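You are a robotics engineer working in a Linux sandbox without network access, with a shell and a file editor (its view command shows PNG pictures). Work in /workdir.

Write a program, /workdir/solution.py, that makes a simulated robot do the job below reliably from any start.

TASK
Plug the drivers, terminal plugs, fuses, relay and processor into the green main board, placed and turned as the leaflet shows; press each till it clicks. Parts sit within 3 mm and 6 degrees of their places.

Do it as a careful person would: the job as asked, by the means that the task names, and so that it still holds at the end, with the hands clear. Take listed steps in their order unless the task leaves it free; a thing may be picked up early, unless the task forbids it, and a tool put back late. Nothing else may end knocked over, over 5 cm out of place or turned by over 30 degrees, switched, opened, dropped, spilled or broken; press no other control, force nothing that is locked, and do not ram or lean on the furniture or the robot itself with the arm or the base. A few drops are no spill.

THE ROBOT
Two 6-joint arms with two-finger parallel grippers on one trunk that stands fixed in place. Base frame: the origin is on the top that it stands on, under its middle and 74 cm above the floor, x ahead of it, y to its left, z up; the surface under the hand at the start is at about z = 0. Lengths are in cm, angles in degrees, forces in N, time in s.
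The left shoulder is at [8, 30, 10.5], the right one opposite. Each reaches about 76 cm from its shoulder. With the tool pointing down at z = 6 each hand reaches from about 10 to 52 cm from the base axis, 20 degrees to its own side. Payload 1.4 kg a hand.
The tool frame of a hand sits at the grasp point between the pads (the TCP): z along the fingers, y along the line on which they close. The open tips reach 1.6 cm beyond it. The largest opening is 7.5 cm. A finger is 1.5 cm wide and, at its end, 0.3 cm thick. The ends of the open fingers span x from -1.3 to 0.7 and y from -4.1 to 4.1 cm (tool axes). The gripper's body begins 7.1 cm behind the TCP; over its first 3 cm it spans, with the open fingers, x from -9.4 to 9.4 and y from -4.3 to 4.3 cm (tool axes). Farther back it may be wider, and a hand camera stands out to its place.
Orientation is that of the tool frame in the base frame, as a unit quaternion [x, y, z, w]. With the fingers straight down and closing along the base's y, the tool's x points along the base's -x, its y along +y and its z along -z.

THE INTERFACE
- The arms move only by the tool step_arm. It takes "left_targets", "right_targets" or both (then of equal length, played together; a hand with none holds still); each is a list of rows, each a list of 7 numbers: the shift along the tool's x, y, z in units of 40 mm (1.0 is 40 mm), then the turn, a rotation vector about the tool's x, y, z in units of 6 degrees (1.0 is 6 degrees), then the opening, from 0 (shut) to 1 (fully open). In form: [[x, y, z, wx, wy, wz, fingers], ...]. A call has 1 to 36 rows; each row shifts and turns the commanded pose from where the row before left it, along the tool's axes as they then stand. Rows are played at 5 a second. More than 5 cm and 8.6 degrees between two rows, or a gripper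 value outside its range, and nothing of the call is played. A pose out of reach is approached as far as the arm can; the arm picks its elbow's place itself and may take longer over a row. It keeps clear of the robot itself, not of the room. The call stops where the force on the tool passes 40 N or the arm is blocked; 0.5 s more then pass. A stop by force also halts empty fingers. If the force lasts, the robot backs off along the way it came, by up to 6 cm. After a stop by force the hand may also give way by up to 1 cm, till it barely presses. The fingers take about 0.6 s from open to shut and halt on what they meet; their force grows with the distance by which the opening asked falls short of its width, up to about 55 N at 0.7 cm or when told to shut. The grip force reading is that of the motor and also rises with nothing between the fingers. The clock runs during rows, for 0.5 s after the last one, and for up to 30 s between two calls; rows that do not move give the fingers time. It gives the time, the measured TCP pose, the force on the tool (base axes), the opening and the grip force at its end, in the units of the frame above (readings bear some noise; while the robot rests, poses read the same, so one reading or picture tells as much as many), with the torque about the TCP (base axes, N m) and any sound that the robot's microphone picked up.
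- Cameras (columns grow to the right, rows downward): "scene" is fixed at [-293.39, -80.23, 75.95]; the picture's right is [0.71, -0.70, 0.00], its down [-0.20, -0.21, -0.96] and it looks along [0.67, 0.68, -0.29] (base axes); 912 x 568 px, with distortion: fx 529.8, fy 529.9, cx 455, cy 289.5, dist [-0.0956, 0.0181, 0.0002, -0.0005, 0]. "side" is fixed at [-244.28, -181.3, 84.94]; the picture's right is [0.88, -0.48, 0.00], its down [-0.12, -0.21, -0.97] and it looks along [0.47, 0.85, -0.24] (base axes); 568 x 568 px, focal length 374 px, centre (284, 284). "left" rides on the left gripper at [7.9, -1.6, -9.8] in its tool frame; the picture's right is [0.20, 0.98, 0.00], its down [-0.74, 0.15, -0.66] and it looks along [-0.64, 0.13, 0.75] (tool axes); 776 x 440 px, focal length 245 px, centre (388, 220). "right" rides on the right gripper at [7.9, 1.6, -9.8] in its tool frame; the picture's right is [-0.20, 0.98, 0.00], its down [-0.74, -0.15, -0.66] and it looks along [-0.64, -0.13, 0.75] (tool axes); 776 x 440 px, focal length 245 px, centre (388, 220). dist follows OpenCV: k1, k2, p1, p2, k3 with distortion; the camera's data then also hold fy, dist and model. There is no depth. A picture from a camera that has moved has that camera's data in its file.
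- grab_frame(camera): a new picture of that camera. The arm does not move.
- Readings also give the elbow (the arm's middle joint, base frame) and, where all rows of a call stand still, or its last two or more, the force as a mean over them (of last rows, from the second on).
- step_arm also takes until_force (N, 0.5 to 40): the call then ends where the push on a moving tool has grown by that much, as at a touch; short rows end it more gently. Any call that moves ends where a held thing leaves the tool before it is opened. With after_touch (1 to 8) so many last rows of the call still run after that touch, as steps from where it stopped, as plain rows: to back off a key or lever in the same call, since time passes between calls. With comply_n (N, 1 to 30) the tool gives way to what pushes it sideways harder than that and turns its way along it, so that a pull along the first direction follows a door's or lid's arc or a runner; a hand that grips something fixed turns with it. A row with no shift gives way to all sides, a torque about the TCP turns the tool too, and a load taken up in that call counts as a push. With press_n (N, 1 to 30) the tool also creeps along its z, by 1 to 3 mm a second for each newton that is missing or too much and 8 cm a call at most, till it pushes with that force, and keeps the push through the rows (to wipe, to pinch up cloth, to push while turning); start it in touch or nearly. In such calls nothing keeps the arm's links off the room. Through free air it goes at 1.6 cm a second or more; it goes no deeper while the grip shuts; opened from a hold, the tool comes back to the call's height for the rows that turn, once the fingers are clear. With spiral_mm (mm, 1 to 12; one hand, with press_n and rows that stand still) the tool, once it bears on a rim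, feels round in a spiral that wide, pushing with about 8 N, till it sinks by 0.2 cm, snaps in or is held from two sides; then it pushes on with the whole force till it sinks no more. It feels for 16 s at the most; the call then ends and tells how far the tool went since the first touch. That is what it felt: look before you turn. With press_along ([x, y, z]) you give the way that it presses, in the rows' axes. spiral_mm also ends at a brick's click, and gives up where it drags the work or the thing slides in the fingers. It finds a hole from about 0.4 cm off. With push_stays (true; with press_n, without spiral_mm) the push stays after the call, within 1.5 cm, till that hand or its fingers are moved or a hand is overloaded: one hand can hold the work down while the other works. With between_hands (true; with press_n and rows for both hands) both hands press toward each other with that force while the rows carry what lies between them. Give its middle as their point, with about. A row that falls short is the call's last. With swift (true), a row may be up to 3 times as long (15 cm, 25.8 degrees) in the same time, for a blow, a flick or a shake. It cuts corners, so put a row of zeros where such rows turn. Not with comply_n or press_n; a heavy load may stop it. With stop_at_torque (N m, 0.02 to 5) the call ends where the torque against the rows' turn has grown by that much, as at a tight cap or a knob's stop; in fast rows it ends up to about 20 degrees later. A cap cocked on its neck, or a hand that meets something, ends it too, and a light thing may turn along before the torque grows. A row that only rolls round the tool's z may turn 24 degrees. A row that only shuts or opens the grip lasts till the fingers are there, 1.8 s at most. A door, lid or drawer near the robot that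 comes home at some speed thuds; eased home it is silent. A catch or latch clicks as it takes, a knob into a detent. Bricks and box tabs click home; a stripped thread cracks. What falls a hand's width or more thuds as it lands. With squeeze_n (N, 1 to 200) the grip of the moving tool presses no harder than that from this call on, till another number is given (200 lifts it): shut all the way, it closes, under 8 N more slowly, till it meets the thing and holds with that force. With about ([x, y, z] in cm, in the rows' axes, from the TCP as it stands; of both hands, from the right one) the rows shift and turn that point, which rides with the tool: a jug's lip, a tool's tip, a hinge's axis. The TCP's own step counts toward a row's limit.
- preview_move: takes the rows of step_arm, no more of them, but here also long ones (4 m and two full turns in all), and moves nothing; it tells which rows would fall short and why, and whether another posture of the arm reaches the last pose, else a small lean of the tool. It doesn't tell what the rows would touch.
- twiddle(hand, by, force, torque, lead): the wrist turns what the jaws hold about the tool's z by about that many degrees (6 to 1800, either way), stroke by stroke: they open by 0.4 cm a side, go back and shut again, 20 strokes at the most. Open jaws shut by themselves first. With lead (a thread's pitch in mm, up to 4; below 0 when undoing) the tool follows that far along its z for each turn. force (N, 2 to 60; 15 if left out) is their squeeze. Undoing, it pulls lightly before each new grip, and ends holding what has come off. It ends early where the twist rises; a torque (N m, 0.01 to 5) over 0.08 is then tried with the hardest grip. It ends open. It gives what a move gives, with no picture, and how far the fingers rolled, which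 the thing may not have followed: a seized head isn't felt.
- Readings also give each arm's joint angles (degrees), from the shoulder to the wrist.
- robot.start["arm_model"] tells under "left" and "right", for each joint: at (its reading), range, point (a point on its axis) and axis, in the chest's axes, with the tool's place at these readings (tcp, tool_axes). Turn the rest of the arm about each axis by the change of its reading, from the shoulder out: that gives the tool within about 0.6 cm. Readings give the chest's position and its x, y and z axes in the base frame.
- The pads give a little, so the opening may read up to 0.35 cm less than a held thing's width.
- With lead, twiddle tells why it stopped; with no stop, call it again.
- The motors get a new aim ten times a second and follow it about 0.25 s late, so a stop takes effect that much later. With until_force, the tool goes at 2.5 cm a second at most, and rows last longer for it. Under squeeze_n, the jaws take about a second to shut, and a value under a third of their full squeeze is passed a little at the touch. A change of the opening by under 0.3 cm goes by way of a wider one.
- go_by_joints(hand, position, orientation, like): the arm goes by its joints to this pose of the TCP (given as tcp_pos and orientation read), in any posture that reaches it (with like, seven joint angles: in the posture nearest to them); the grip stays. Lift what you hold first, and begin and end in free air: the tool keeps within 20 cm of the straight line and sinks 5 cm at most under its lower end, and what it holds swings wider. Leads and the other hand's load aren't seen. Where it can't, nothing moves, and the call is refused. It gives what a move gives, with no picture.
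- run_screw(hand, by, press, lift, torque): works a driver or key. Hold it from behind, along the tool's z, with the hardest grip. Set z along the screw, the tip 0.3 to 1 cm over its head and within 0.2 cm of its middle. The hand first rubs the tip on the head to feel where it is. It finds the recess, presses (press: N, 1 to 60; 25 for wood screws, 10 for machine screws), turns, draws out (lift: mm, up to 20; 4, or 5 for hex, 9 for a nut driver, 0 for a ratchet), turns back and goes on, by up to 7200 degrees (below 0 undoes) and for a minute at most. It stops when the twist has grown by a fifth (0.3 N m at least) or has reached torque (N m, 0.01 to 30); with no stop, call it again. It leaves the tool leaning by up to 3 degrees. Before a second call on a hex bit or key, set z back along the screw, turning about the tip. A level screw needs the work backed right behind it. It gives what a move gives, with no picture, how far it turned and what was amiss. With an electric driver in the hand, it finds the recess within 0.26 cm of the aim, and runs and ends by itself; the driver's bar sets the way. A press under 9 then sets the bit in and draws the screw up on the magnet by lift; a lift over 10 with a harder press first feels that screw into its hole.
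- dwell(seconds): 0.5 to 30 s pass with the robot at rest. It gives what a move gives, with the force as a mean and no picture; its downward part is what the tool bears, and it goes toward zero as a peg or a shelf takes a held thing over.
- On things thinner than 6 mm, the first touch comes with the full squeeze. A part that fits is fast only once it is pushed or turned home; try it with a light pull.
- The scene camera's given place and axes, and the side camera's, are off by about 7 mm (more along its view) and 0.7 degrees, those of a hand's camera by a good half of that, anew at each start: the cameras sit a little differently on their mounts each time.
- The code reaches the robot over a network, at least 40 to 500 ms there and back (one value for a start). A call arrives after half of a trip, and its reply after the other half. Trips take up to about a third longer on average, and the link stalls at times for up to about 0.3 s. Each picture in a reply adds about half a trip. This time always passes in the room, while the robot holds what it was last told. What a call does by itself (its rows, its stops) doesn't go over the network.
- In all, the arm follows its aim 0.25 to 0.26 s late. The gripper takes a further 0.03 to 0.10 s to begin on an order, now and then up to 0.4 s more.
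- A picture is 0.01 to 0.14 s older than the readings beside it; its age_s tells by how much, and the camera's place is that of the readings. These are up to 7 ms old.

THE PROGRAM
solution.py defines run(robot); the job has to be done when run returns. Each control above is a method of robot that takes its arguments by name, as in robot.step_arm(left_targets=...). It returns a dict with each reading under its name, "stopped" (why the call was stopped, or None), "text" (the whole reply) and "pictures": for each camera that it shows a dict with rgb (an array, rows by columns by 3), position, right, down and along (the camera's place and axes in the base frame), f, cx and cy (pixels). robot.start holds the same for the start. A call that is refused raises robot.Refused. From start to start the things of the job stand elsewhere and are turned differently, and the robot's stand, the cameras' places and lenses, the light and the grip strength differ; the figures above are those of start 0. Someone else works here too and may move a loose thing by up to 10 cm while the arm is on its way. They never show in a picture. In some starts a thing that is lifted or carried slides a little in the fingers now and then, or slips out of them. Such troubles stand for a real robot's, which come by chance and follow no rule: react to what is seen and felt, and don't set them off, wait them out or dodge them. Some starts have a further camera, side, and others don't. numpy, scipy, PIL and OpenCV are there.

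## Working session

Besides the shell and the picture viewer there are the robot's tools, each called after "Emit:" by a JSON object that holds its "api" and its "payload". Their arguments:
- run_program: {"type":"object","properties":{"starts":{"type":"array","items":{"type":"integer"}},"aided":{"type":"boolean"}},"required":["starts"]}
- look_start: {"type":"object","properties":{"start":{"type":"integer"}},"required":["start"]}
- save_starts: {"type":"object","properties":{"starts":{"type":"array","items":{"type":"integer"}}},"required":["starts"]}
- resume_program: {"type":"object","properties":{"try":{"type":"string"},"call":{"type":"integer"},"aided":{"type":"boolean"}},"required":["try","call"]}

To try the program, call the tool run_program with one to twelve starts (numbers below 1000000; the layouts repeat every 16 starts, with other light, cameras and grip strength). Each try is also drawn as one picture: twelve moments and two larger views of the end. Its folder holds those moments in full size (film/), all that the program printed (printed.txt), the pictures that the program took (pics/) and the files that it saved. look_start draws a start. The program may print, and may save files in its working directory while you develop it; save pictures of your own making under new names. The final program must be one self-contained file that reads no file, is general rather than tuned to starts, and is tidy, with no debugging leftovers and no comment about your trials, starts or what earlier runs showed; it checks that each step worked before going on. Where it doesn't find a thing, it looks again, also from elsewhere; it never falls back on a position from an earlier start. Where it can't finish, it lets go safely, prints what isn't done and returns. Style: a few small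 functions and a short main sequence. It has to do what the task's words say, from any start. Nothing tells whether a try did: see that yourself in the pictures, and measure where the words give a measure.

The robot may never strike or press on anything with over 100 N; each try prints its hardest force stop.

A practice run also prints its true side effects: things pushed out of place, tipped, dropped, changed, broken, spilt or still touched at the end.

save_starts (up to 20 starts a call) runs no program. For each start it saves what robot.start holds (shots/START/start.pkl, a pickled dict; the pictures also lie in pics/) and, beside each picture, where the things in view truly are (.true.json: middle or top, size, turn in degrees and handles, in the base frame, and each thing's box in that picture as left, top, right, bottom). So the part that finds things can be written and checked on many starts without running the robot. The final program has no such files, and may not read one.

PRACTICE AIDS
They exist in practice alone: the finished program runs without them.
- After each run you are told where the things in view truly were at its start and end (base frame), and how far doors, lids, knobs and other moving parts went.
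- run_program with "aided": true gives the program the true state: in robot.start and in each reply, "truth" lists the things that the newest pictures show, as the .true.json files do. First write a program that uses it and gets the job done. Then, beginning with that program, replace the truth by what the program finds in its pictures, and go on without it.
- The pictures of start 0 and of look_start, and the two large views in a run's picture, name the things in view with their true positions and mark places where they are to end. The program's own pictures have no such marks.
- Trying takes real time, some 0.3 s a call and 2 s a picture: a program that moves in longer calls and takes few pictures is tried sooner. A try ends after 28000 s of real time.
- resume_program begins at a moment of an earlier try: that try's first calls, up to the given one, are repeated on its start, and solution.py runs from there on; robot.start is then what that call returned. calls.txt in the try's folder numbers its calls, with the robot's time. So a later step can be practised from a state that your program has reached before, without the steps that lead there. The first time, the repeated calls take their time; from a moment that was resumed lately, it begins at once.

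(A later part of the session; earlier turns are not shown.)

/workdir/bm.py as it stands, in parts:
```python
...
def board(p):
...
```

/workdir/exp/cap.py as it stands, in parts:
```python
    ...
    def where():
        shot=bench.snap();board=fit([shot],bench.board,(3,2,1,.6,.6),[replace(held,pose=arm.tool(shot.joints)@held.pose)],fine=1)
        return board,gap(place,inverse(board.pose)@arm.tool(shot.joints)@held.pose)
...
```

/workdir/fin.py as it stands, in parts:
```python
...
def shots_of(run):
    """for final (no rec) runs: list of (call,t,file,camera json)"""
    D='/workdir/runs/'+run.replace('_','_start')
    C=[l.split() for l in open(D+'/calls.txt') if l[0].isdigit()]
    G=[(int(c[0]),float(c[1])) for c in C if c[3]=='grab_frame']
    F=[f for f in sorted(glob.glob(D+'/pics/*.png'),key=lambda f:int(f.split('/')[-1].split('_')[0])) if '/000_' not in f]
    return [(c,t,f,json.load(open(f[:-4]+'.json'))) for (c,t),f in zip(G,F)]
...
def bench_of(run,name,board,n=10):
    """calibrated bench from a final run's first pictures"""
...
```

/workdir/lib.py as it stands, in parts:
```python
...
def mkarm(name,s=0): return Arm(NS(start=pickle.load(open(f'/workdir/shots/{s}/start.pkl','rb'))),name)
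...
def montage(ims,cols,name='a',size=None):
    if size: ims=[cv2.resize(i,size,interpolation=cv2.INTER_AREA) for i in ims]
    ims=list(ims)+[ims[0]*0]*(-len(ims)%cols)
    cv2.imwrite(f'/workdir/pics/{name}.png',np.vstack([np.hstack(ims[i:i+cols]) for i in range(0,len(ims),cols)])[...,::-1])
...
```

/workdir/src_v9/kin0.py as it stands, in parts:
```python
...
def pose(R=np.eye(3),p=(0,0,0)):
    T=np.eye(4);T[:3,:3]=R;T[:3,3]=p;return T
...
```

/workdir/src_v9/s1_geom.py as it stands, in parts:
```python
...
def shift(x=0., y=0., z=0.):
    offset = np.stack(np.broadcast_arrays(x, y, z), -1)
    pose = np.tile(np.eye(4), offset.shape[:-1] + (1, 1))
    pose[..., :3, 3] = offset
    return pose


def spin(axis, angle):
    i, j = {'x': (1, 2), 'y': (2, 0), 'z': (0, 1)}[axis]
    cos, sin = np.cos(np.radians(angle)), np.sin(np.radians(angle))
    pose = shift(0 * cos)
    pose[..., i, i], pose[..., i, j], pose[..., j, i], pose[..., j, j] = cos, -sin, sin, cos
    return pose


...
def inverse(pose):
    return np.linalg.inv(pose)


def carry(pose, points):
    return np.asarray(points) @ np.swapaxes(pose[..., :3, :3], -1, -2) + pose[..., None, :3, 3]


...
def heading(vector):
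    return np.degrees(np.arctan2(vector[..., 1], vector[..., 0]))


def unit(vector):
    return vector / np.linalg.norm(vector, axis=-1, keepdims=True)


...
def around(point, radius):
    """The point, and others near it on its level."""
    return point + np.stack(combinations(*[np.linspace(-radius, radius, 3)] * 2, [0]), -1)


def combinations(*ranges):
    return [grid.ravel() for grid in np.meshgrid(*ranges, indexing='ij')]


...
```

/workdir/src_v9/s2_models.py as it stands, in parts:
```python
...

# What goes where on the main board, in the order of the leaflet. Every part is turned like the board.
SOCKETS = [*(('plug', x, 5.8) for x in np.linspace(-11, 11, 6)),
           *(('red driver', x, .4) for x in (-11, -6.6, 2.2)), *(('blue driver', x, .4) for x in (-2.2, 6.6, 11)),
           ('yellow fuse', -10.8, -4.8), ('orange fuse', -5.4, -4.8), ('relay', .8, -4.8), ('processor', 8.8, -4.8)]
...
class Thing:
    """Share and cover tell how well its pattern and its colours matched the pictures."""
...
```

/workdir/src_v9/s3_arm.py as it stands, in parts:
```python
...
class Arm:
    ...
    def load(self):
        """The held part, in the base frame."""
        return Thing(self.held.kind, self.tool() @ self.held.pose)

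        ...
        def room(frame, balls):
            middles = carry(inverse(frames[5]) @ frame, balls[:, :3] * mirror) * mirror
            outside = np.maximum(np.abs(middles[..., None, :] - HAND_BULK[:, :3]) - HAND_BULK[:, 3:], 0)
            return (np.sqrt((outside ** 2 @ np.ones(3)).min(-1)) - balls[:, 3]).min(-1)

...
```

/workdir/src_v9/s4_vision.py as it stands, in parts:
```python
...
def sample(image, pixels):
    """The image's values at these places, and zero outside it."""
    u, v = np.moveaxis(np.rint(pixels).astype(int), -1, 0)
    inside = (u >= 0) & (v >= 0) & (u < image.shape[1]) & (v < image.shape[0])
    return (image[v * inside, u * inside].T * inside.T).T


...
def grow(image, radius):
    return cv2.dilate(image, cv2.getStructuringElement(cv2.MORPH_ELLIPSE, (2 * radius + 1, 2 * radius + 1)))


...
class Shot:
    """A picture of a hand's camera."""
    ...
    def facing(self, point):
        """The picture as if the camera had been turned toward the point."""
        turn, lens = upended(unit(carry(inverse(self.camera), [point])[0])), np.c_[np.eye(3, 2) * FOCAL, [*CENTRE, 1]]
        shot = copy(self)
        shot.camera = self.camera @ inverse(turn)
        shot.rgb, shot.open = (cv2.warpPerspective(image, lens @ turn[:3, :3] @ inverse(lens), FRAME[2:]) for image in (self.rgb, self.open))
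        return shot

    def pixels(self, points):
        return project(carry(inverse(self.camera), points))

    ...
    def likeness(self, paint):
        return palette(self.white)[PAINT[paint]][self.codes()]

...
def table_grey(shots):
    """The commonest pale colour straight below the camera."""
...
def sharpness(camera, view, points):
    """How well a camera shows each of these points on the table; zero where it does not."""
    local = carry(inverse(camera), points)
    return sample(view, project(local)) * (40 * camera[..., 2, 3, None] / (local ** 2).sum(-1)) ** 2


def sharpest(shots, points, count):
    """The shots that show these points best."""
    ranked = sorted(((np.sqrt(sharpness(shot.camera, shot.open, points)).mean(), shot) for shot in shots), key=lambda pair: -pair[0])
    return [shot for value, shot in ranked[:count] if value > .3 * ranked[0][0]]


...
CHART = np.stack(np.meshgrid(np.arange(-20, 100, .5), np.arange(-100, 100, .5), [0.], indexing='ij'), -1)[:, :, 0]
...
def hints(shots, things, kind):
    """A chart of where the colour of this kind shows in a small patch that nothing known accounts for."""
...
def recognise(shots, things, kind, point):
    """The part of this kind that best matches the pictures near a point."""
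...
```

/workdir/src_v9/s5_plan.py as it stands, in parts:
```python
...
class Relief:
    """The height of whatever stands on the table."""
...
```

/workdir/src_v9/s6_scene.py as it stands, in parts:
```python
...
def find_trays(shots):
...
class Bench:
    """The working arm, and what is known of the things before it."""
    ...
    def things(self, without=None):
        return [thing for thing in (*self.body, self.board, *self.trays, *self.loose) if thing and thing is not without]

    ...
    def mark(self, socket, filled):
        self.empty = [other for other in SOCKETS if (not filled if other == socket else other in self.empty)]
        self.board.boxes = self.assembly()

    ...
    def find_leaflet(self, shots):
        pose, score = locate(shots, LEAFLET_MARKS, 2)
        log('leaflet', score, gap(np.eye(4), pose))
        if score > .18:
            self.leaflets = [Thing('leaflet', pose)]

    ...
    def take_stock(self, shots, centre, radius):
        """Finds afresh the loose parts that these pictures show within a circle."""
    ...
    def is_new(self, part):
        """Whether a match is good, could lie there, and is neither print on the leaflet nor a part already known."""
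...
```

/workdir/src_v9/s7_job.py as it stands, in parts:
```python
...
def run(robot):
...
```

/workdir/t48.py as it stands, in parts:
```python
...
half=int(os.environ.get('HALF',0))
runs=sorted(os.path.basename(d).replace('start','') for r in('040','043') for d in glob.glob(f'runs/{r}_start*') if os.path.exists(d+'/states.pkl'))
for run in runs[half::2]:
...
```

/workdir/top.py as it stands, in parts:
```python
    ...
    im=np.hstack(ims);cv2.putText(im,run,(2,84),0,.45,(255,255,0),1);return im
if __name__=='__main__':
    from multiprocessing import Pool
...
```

View /workdir/pics/b.png

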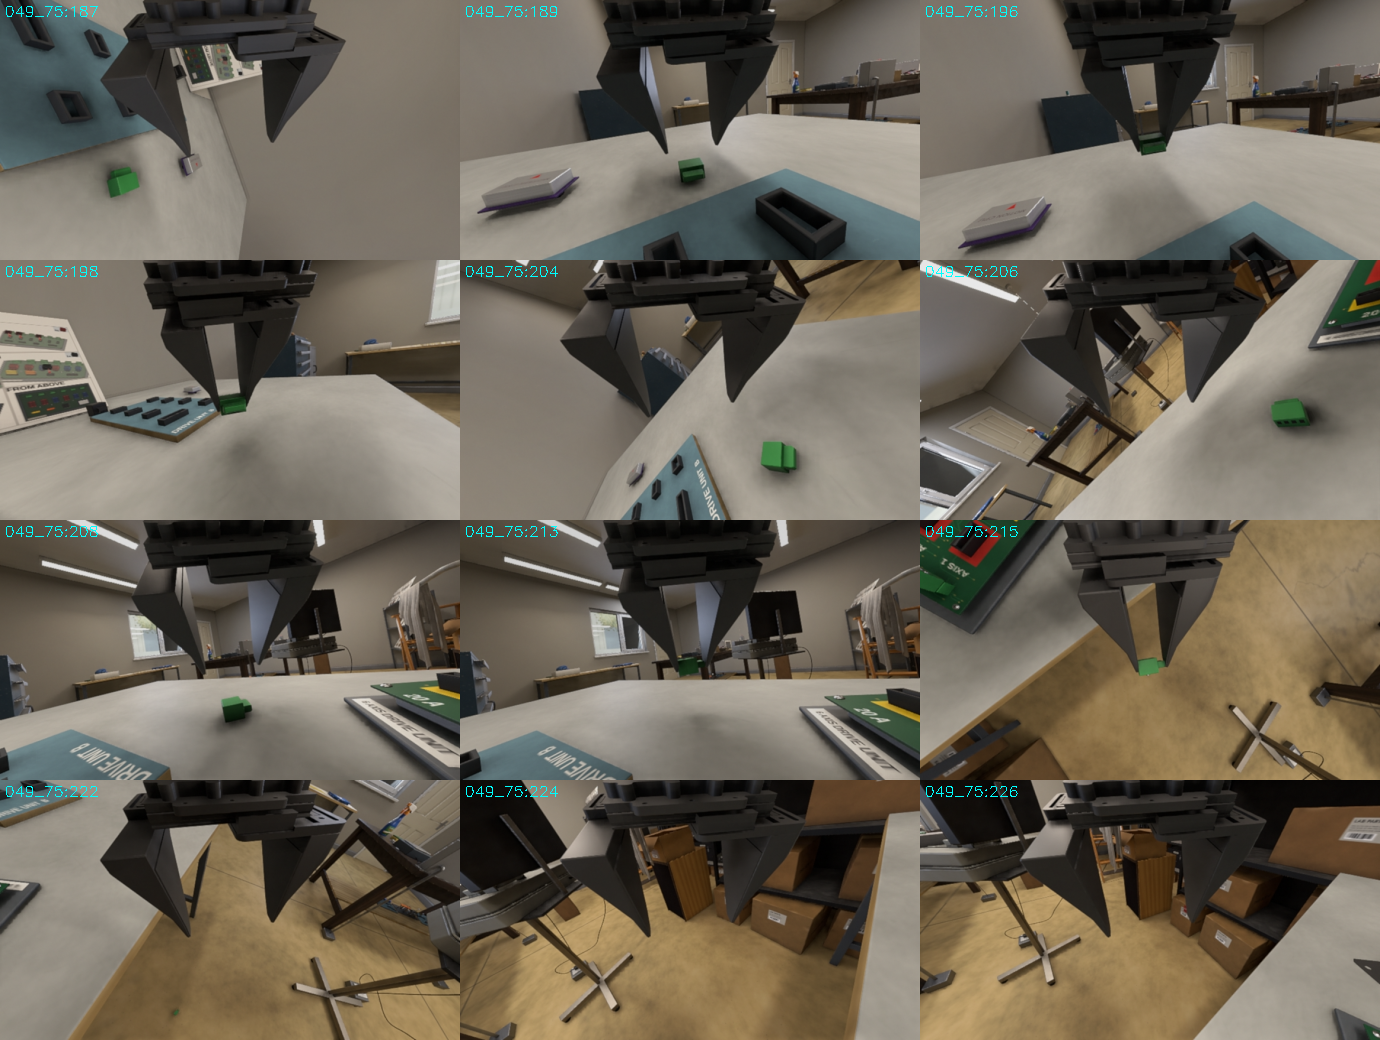

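View /workdir/pics/a.png

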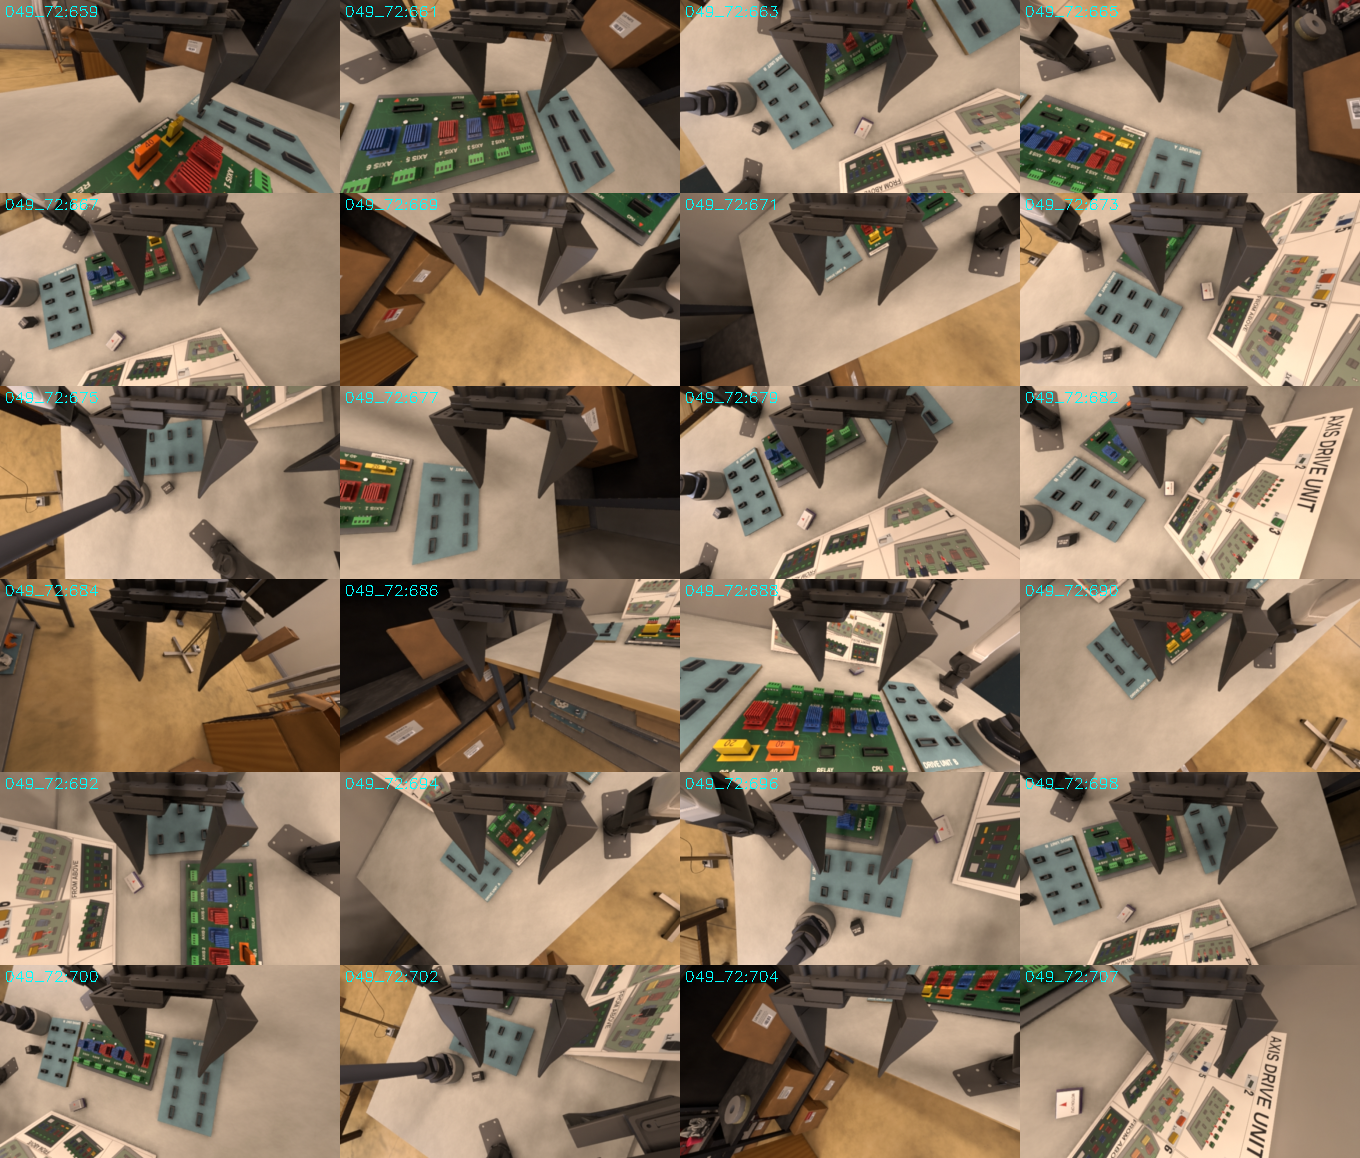

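```bash
cd /workdir && export OMP_NUM_THREADS=1; cat >> fin.py <<'E'

BOARDS={0:(39.7,21.1,133),1:(38.1,23.1,-138),2:(41,21.5,-136),3:(26.7,34,134),4:(33,-32,-45),5:(31.6,23.5,-135),6:(25.7,-31,-90),7:(29.2,30.2,137),8:(31,23.7,-138),9:(25.7,-31,-90),10:(32.7,28.3,-52),11:(25.5,-39.1,64),12:(32.1,-36.4,52),13:(22.4,-40.6,60),14:(36.8,-27.5,145),15:(31.3,30.6,121)}
def quick(run):
    """calibrated bench (cached) and a loader of shots by call range"""
    import io,contextlib
    s=int(run.split('_')[1])%16;board=BOARDS[s];name='left' if board[1]>0 else 'right';f=f'/workdir/cache/{run}.pkl';os.makedirs('/workdir/cache',exist_ok=True);S=shots_of(run)
    def get(lo,hi): return [Shot(b.arm,dict(j,rgb=cv2.imread(p)[...,::-1].copy()),b.white) for c,t,p,j in S if lo<=c<=hi]
    if not os.path.exists(f):
        with contextlib.redirect_stdout(io.StringIO()): b=bench_of(run,name,board)
        sh=get(0,S[16][0]);b.find_leaflet(sh);b.trays=find_trays(sh)
        pickle.dump((b.arm.errors,b.board.pose,b.white,[t.pose for t in b.leaflets],[(t.kind,t.pose) for t in b.trays]),open(f,'wb'))
    e,p,w,L,T=pickle.load(open(f,'rb'));b=Bench(mkarm(name,s),mkarm('left' if name=='right' else 'right',s));b.arm.errors,b.board.pose,b.white=e,p,w
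    b.leaflets=[Thing('leaflet',l) for l in L];b.trays=[Thing(*t) for t in T]
    return b,get,S[16][0]
E
(time python3 - <<'E'
from fin import *
b,get,n=quick('049_75');print(b.white);b.take_stock(get(0,n),b.arm.foot,82)
for p in b.loose: print(p.kind,p.middle,round(p.share,2),round(p.cover,2))
E
) > r1.txt 2>&1 &
time python3 - <<'E'
from fin import *
b,get,n=quick('049_72');print(b.white,[l.pose[:2,3] for l in b.leaflets],[heading(l.pose[:3,0]) for l in b.leaflets])
for s in SOCKETS[:14]: b.mark(s,True)
sh=get(688,709);ims=[]
sheet_=Relief(b.leaflets);print('sheet room',sheet_.room(np.array([[38.3,1.6,0]]),sheet_.fine))
for kind,pt in (('relay',(9.1,-6.6)),('processor',(38.3,1.6))):
    ch=hints(sh,b.things(),kind);near=np.linalg.norm(CHART[...,:2]-pt,axis=-1)<4
    point=CHART.reshape(-1,3)[(ch*near).argmax()]+[0,0,1.4];print(kind,(ch*near).max(),point)
    p=recognise(sharpest(sh,around(point,1.5),3),b.things(),kind,point);print(p.middle,p.share,p.cover,b.is_new(p))
    ims.append(cv2.applyColorMap(np.uint8(np.clip(ch*1200,0,255)),cv2.COLORMAP_JET)[::-1,::-1,::-1])
ortho=np.nanmedian([np.where(sample(s.open,s.pixels(CHART))[...,None]*(carry(inverse(s.camera),CHART)[...,2:]>1),sample(s.rgb,s.pixels(CHART)),np.nan) for s in sh],0)
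ims.append(np.uint8(np.nan_to_num(ortho))[::-1,::-1])
v=sharpest(sh,around(np.array([38.3,1.6,1]),1.5),3)
for s in v: ims.append(cv2.resize(s.facing(np.array([38.3,1.6,1])).rgb[184:256,328:448],(400,240),interpolation=cv2.INTER_CUBIC))
montage(ims,3)
E
wait; cat r1.txt; OMP_NUM_THREADS= nproc
```

```text
leaflet 0.23 [  57.   -3.    0.   -0.   -0. -140.]
(np.float32(120.0), np.float32(130.0), np.float32(119.0)) [array([57., -3.])] [np.float64(-140.0)]
sheet room [0.]
relay 0.08974591008428541 [ 9.5 -6.   1.4]
[ 9.11 -6.47  1.48] 0.93836904 0.2860670751039774 True
processor 0.0 [ -20.  -100.     1.4]
[ -20.8 -101.8    2.8] 0.0 0.0 False
leaflet 0.35 [ 58.5  -7.    0.    0.    0.  -44. ]
(np.float32(153.0), np.float32(147.0), np.float32(136.0))
stock plug 0.21 [ 58.  -59.    1.4] True plug at [ 58.52 -59.56   0.44] r 60 up [-0.03 -0.99  0.14] yaw -140 sh 0.88 cv 0.71
stock plug 0.17 [ 63.5 -47.5   1.4] True plug at [ 62.27 -46.72   2.03] r 59 up [-0.02 -0.01  1.  ] yaw -112 sh 0.91 cv 0.57
stock plug 0.17 [ 44.5 -23.    1.4] True plug at [ 44.44 -23.23   1.2 ] r 39 up [-0. -0.  1.] yaw 9 sh 0.87 cv 0.58
stock plug 0.16 [ 47.  -17.    1.4] True plug at [ 47.22 -17.15   1.16] r 43 up [-0.04 -0.07  1.  ] yaw 18 sh 0.84 cv 0.59
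stock plug 0.17 [ 51.5 -22.    1.4] True plug at [ 51.17 -22.14   1.24] r 46 up [-0.05 -0.15  0.99] yaw -11 sh 0.80 cv 0.53
stock plug 0.14 [ 48.  -59.    1.4] True plug at [ 47.49 -58.23   2.03] r 50 up [-0.02 -0.04  1.  ] yaw 171 sh 0.75 cv 0.42
stock red driver 0.27 [  2.5 -11.    1.4] True red driver at [  2.21 -10.87   0.58] r 19 up [0.3  0.92 0.26] yaw 81 sh 0.77 cv 0.54
stock red driver 0.27 [ 16.  -28.    1.4] True red driver at [ 16.03 -27.54   1.19] r 10 up [-0.99 -0.04 -0.12] yaw 132 sh 0.77 cv 0.63
stock red driver 0.2 [30.5 -3.5  1.4] True red driver at [29.81 -4.    1.73] r 35 up [-0.99 -0.09 -0.14] yaw -130 sh 0.84 cv 0.62
stock blue driver 0.31 [ 33.  -13.5   1.4] True blue driver at [ 32.85 -13.38   1.22] r 32 up [-0.04  0.02  1.  ] yaw -82 sh 0.76 cv 0.67
stock blue driver 0.27 [9.5 1.  1.4] True blue driver at [9.49 0.98 0.81] r 31 up [0.04 0.02 1.  ] yaw -60 sh 0.90 cv 0.75
stock blue driver 0.21 [14.   0.5  1.4] True blue driver at [14.41  0.77  0.96] r 32 up [-0.99 -0.09 -0.13] yaw 72 sh 0.88 cv 0.60
stock yellow fuse 0.25 [13.  -6.   1.4] True yellow fuse at [12.77 -6.38  1.67] r 25 up [ 0.    1.   -0.07] yaw 144 sh 0.95 cv 1.37
stock orange fuse 0.25 [35.5 -2.5  1.4] True orange fuse at [35.37 -2.63  1.06] r 40 up [ 0.36 -0.92  0.11] yaw -29 sh 0.75 cv 1.28
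stock relay 0.25 [ 60.  -31.    1.4] True relay at [ 59.74 -30.93   3.14] r 54 up [-0.39  0.92 -0.1 ] yaw 150 sh 0.89 cv 0.53
stock processor 0.21 [ 62.5 -52.5   1.4] True processor at [ 64.98 -53.82   0.07] r 64 up [-0.02 -0.03  1.  ] yaw 42 sh 0.76 cv 0.10
plug [ 58.52 -59.56   0.44] 0.88 0.71
plug [ 62.27 -46.72   2.03] 0.91 0.57
plug [ 44.44 -23.23   1.2 ] 0.87 0.58
plug [ 47.22 -17.15   1.16] 0.84 0.59
plug [ 51.17 -22.14   1.24] 0.8 0.53
plug [ 47.49 -58.23   2.03] 0.75 0.42
red driver [  2.21 -10.87   0.58] 0.77 0.54
red driver [ 16.03 -27.54   1.19] 0.77 0.63
red driver [29.81 -4.    1.73] 0.84 0.62
blue driver [ 32.85 -13.38   1.22] 0.76 0.67
blue driver [9.49 0.98 0.81] 0.9 0.75
blue driver [14.41  0.77  0.96] 0.88 0.6
yellow fuse [12.77 -6.38  1.67] 0.95 1.37
orange fuse [35.37 -2.63  1.06] 0.75 1.28
relay [ 59.74 -30.93   3.14] 0.89 0.53
processor [ 64.98 -53.82   0.07] 0.76 0.1

real	1m6.305s
user	1m6.079s
sys	0m0.308s
2<stdin>:11: RuntimeWarning: All-NaN slice encountered

real	0m18.802s
user	0m18.231s
sys	0m0.283s
```

View /workdir/pics/a.png

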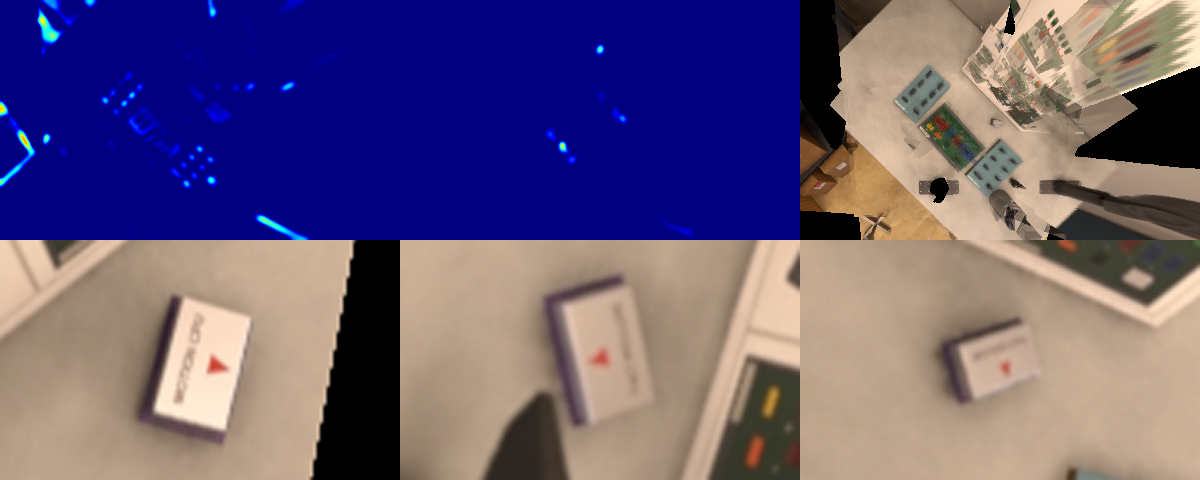

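```bash
cd /workdir && export OMP_NUM_THREADS=1
cat > tw.py <<'E'
from fin import *
def table_grey2(shots):
    spread = np.stack(combinations(np.arange(-20, 20), np.arange(-20, 20), [0]), -1)
    colours = np.float32(np.vstack([sample(shot.rgb * shot.open[..., None], shot.pixels(spread + shot.camera[:3, 3] * [1, 1, 0]))
                                    for shot in shots]))
    pale = colours[(np.ptp(colours, axis=1) < .55 * colours.mean(1)) & (colours.mean(1) > 60)]
    if len(pale) < 20:
        return 150., 150., 150.
    tints = unit(pale)
    alike = tints[::len(pale) // 200 + 1] @ tints.T > np.cos(np.radians(2))
    return tuple(np.median(pale[alike[alike.sum(1).argmax()]], 0))
def table_top(shots, things):
    weights = [np.sqrt(sharpness(shot.camera, shot.open, CHART)) for shot in shots]
    grey = sum((sample(shot.likeness('table'), shot.pixels(CHART)) - .6) * weight for shot, weight in zip(shots, weights))
    relief = Relief(things)
    covered = relief.room(CHART, relief.coarse) < 0
    patches = cv2.connectedComponents(1 - grow(np.uint8((grey <= 0) & ~covered), 5))[1]
    cells = np.argwhere(np.isin(patches, patches[covered]) & (patches > 0))
    return grow(cv2.fillConvexPoly(np.zeros(grey.shape, np.uint8), cv2.convexHull(cells[:, ::-1]), 1), 5), grey
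def one(run):
    s=int(run.split('_')[1])%16;bd=BOARDS[s];S=shots_of(run)[:17];name=S[0][2].split('_')[-1][:-4];arm=mkarm(name,s)
    sh=[Shot(arm,dict(j,rgb=cv2.imread(f)[...,::-1].copy())) for c,t,f,j in S]
    w0,w1=np.array(table_grey(sh[:10])),np.array(table_grey2(sh[:10]));ang=lambda a,b:np.degrees(np.arccos(min(unit(np.array(a))@unit(np.array(b)),1)))
    D='runs/'+run.replace('_','_start');one0=[ang(x.white,w1) for x in sh[:10]];one1=[ang(table_grey2([x]),w1) for x in sh[:10]]
    print(run,w0,w1,'ptp',round(np.ptp(w1)/w1.mean(),2),'diff',round(ang(w0,w1),1),'single old',round(max(one0),1),'new',round(max(one1),1),sum(np.array(one1)>3),flush=True)
    for x in sh: x.white=tuple(w1)
    top,grey=table_top(sh,[Thing('main board',shift(*bd[:2])@spin('z',bd[2]))])
    W=[sharpness(x.camera,x.open,CHART)[...,None] for x in sh];im=np.uint8(sum(sample(x.rgb,x.pixels(CHART))*w for x,w in zip(sh,W))/(sum(W)+1e-9))
    g=np.uint8(grey>0);im[grow(g,1)>g]=(0,0,255);im[grow(top,2)>top]=(255,0,0)
    im=cv2.resize(im[::-1,::-1],(266,160),interpolation=cv2.INTER_AREA);cv2.putText(im,run,(2,12),0,.45,(255,255,0),1);return im
if __name__=='__main__':
    from multiprocessing import Pool
    runs=sorted(os.path.basename(d).replace('start','') for r in ('041','043','044','049') for d in glob.glob(f'runs/{r}_start*'))
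    montage(Pool(2).map(one,runs,1),6)
E
time python3 - < tw.py
```

```text
041_49 [161. 150. 138.] [164. 152. 140.] ptp 0.16 diff 0.1 single old 7.3 new 0.6 0
041_48 [164. 154. 133.] [168. 157. 136.] ptp 0.21 diff 0.1 single old 1.2 new 0.5 0
041_50 [180. 171. 162.] [188. 179. 168.] ptp 0.11 diff 0.2 single old 6.0 new 0.2 0
041_51 [196. 172. 148.] [192. 167. 143.] ptp 0.29 diff 0.3 single old 6.8 new 6.8 1
041_52 [163. 148. 133.] [173. 154. 138.] ptp 0.23 diff 0.6 single old 4.1 new 13.9 1
041_53 [141. 130. 111.] [146. 135. 114.] ptp 0.24 diff 0.2 single old 7.1 new 0.4 0
041_54 [175.  170.5 162. ] [201. 187. 169.] ptp 0.17 diff 2.2 single old 7.9 new 8.4 1
041_55 [208. 200. 182.] [213. 204. 185.] ptp 0.14 diff 0.2 single old 2.1 new 1.6 0
043_56 [174. 175. 165.] [181. 182. 169.] ptp 0.07 diff 0.4 single old 1.9 new 0.3 0
043_57 [185. 180. 175.] [192. 187. 181.] ptp 0.06 diff 0.1 single old 2.5 new 8.8 1
043_58 [158. 140. 120.] [161. 142. 121.] ptp 0.28 diff 0.2 single old 1.5 new 0.4 0
043_59 [151. 145. 133.] [152. 146. 135.] ptp 0.12 diff 0.2 single old 2.9 new 0.8 0
043_60 [160. 158. 144.] [168. 166. 151.] ptp 0.11 diff 0.0 single old 4.0 new 10.1 1
043_61 [213. 191. 164.] [214. 192. 165.] ptp 0.26 diff 0.0 single old 0.7 new 0.3 0
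043_62 [141.  140.5 134. ] [148.  147.5 141. ] ptp 0.05 diff 0.1 single old 2.6 new 2.8 0
043_63 [156. 155. 147.] [157. 156. 148.] ptp 0.06 diff 0.0 single old 1.5 new 0.2 0
043_68 [170. 169. 169.] [174. 173. 172.] ptp 0.01 diff 0.2 single old 0.3 new 0.3 0
043_73 [171. 161. 144.] [181. 169. 150.] ptp 0.19 diff 0.4 single old 7.8 new 8.6 1
043_86 [159. 154. 151.] [171. 164. 158.] ptp 0.08 diff 0.6 single old 7.8 new 9.0 1
044_102 [189. 190. 183.] [195. 196. 189.] ptp 0.04 diff 0.0 single old 2.9 new 11.1 2
044_64 [183. 178. 166.] [192. 185. 172.] ptp 0.11 diff 0.3 single old 1.6 new 0.7 0
044_65 [196. 183. 164.] [204. 190. 168.] ptp 0.19 diff 0.4 single old 6.7 new 0.4 0
044_66 [162. 152. 143.] [167. 156. 147.] ptp 0.13 diff 0.1 single old 6.2 new 0.4 0
044_67 [162. 157. 144.] [167. 161. 147.] ptp 0.13 diff 0.2 single old 1.1 new 0.4 0
044_69 [150. 143. 130.] [156. 148. 133.] ptp 0.16 diff 0.4 single old 7.2 new 0.5 0
044_71 [143. 135. 118.] [145. 136. 120.] ptp 0.19 diff 0.2 single old 0.7 new 0.4 0
044_74 [178. 186. 183.] [182. 189. 186.] ptp 0.04 diff 0.2 single old 0.5 new 0.4 0
044_76 [156. 152. 143.] [166. 161. 148.] ptp 0.11 diff 0.7 single old 6.6 new 10.8 1
044_77 [157. 148. 135.] [159. 149. 137.] ptp 0.15 diff 0.2 single old 0.3 new 0.3 0
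049_118 [180. 160. 148.] [202. 172. 155.] ptp 0.27 diff 1.7 single old 8.3 new 9.1 1
049_72 [120. 130. 119.] [173. 150. 127.] ptp 0.31 diff 7.3 single old 8.3 new 1.2 0
049_75 [153. 147. 136.] [157. 150. 139.] ptp 0.12 diff 0.1 single old 0.3 new 0.3 0
049_78 [154. 158. 153.] [162. 166. 161.] ptp 0.03 diff 0.0 single old 3.0 new 3.0 0
049_79 [172. 163. 152.] [175. 166. 154.] ptp 0.13 diff 0.1 single old 3.0 new 2.5 0
049_84 [160. 148. 132.] [169. 155. 137.] ptp 0.21 diff 0.4 single old 4.3 new 0.8 0
049_87 [135. 139. 131.] [138. 142. 134.] ptp 0.06 diff 0.0 single old 3.1 new 2.7 0
049_89 [142. 141. 133.] [151. 148. 136.] ptp 0.1 diff 0.9 single old 7.8 new 8.9 2
049_90 [129. 125. 124.] [130. 127. 126.] ptp 0.03 diff 0.2 single old 0.4 new 0.3 0
049_92 [179. 175. 165.] [183. 179. 169.] ptp 0.08 diff 0.0 single old 3.4 new 10.9 1multiprocessing.pool.RemoteTraceback: 
"""
Traceback (most recent call last):
  File "<stdin>", line 21, in one
  File "/workdir/fin.py", line 5, in shots_of
    C=[l.split() for l in open(D+'/calls.txt') if l[0].isdigit()]
                          ~~~~^^^^^^^^^^^^^^^^
FileNotFoundError: [Errno 2] No such file or directory: '/workdir/runs/043_start70/calls.txt'
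"""

The above exception was the direct cause of the following exception:

Traceback (most recent call last):
  File "<stdin>", line 34, in <module>
FileNotFoundError: [Errno 2] No such file or directory: '/workdir/runs/043_start70/calls.txt'

real	0m18.945s
user	0m29.337s
sys	0m0.946s
```

View /workdir/pics/a.png

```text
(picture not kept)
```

```bash
cd /workdir && export OMP_NUM_THREADS=1; python3 - <<'E'
p='tw.py';s=open(p).read()
s=s.replace("glob.glob(f'runs/{r}_start*'))","glob.glob(f'runs/{r}_start*') if os.path.exists(d+'/calls.txt'))").replace("alike.sum(1).argmax()","(alike @ pale.min(1)).argmax()")
open(p,'w').write(s)
E
python3 - < tw.py | awk '$NF>0 || /_72|_118|_54/'
```

```text
041_51 [196. 172. 148.] [192. 167. 143.] ptp 0.29 diff 0.3 single old 6.8 new 6.8 1
041_52 [163. 148. 133.] [173. 154. 138.] ptp 0.23 diff 0.6 single old 4.1 new 13.1 1
041_54 [175.  170.5 162. ] [201. 187. 169.] ptp 0.17 diff 2.2 single old 7.9 new 8.4 1
043_73 [171. 161. 144.] [181. 169. 150.] ptp 0.19 diff 0.4 single old 7.8 new 8.6 1
043_86 [159. 154. 151.] [171. 164. 158.] ptp 0.08 diff 0.6 single old 7.8 new 9.0 1
044_102 [189. 190. 183.] [195. 196. 189.] ptp 0.04 diff 0.0 single old 2.9 new 8.5 1
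049_118 [180. 160. 148.] [202. 172. 155.] ptp 0.27 diff 1.7 single old 8.3 new 9.1 1
049_72 [120. 130. 119.] [173. 150. 127.] ptp 0.31 diff 7.3 single old 8.3 new 1.2 0
049_89 [142. 141. 133.] [151. 148. 136.] ptp 0.1 diff 0.9 single old 7.8 new 8.9 2
049_92 [179. 175. 165.] [183. 179. 169.] ptp 0.08 diff 0.0 single old 3.4 new 10.9 1
```

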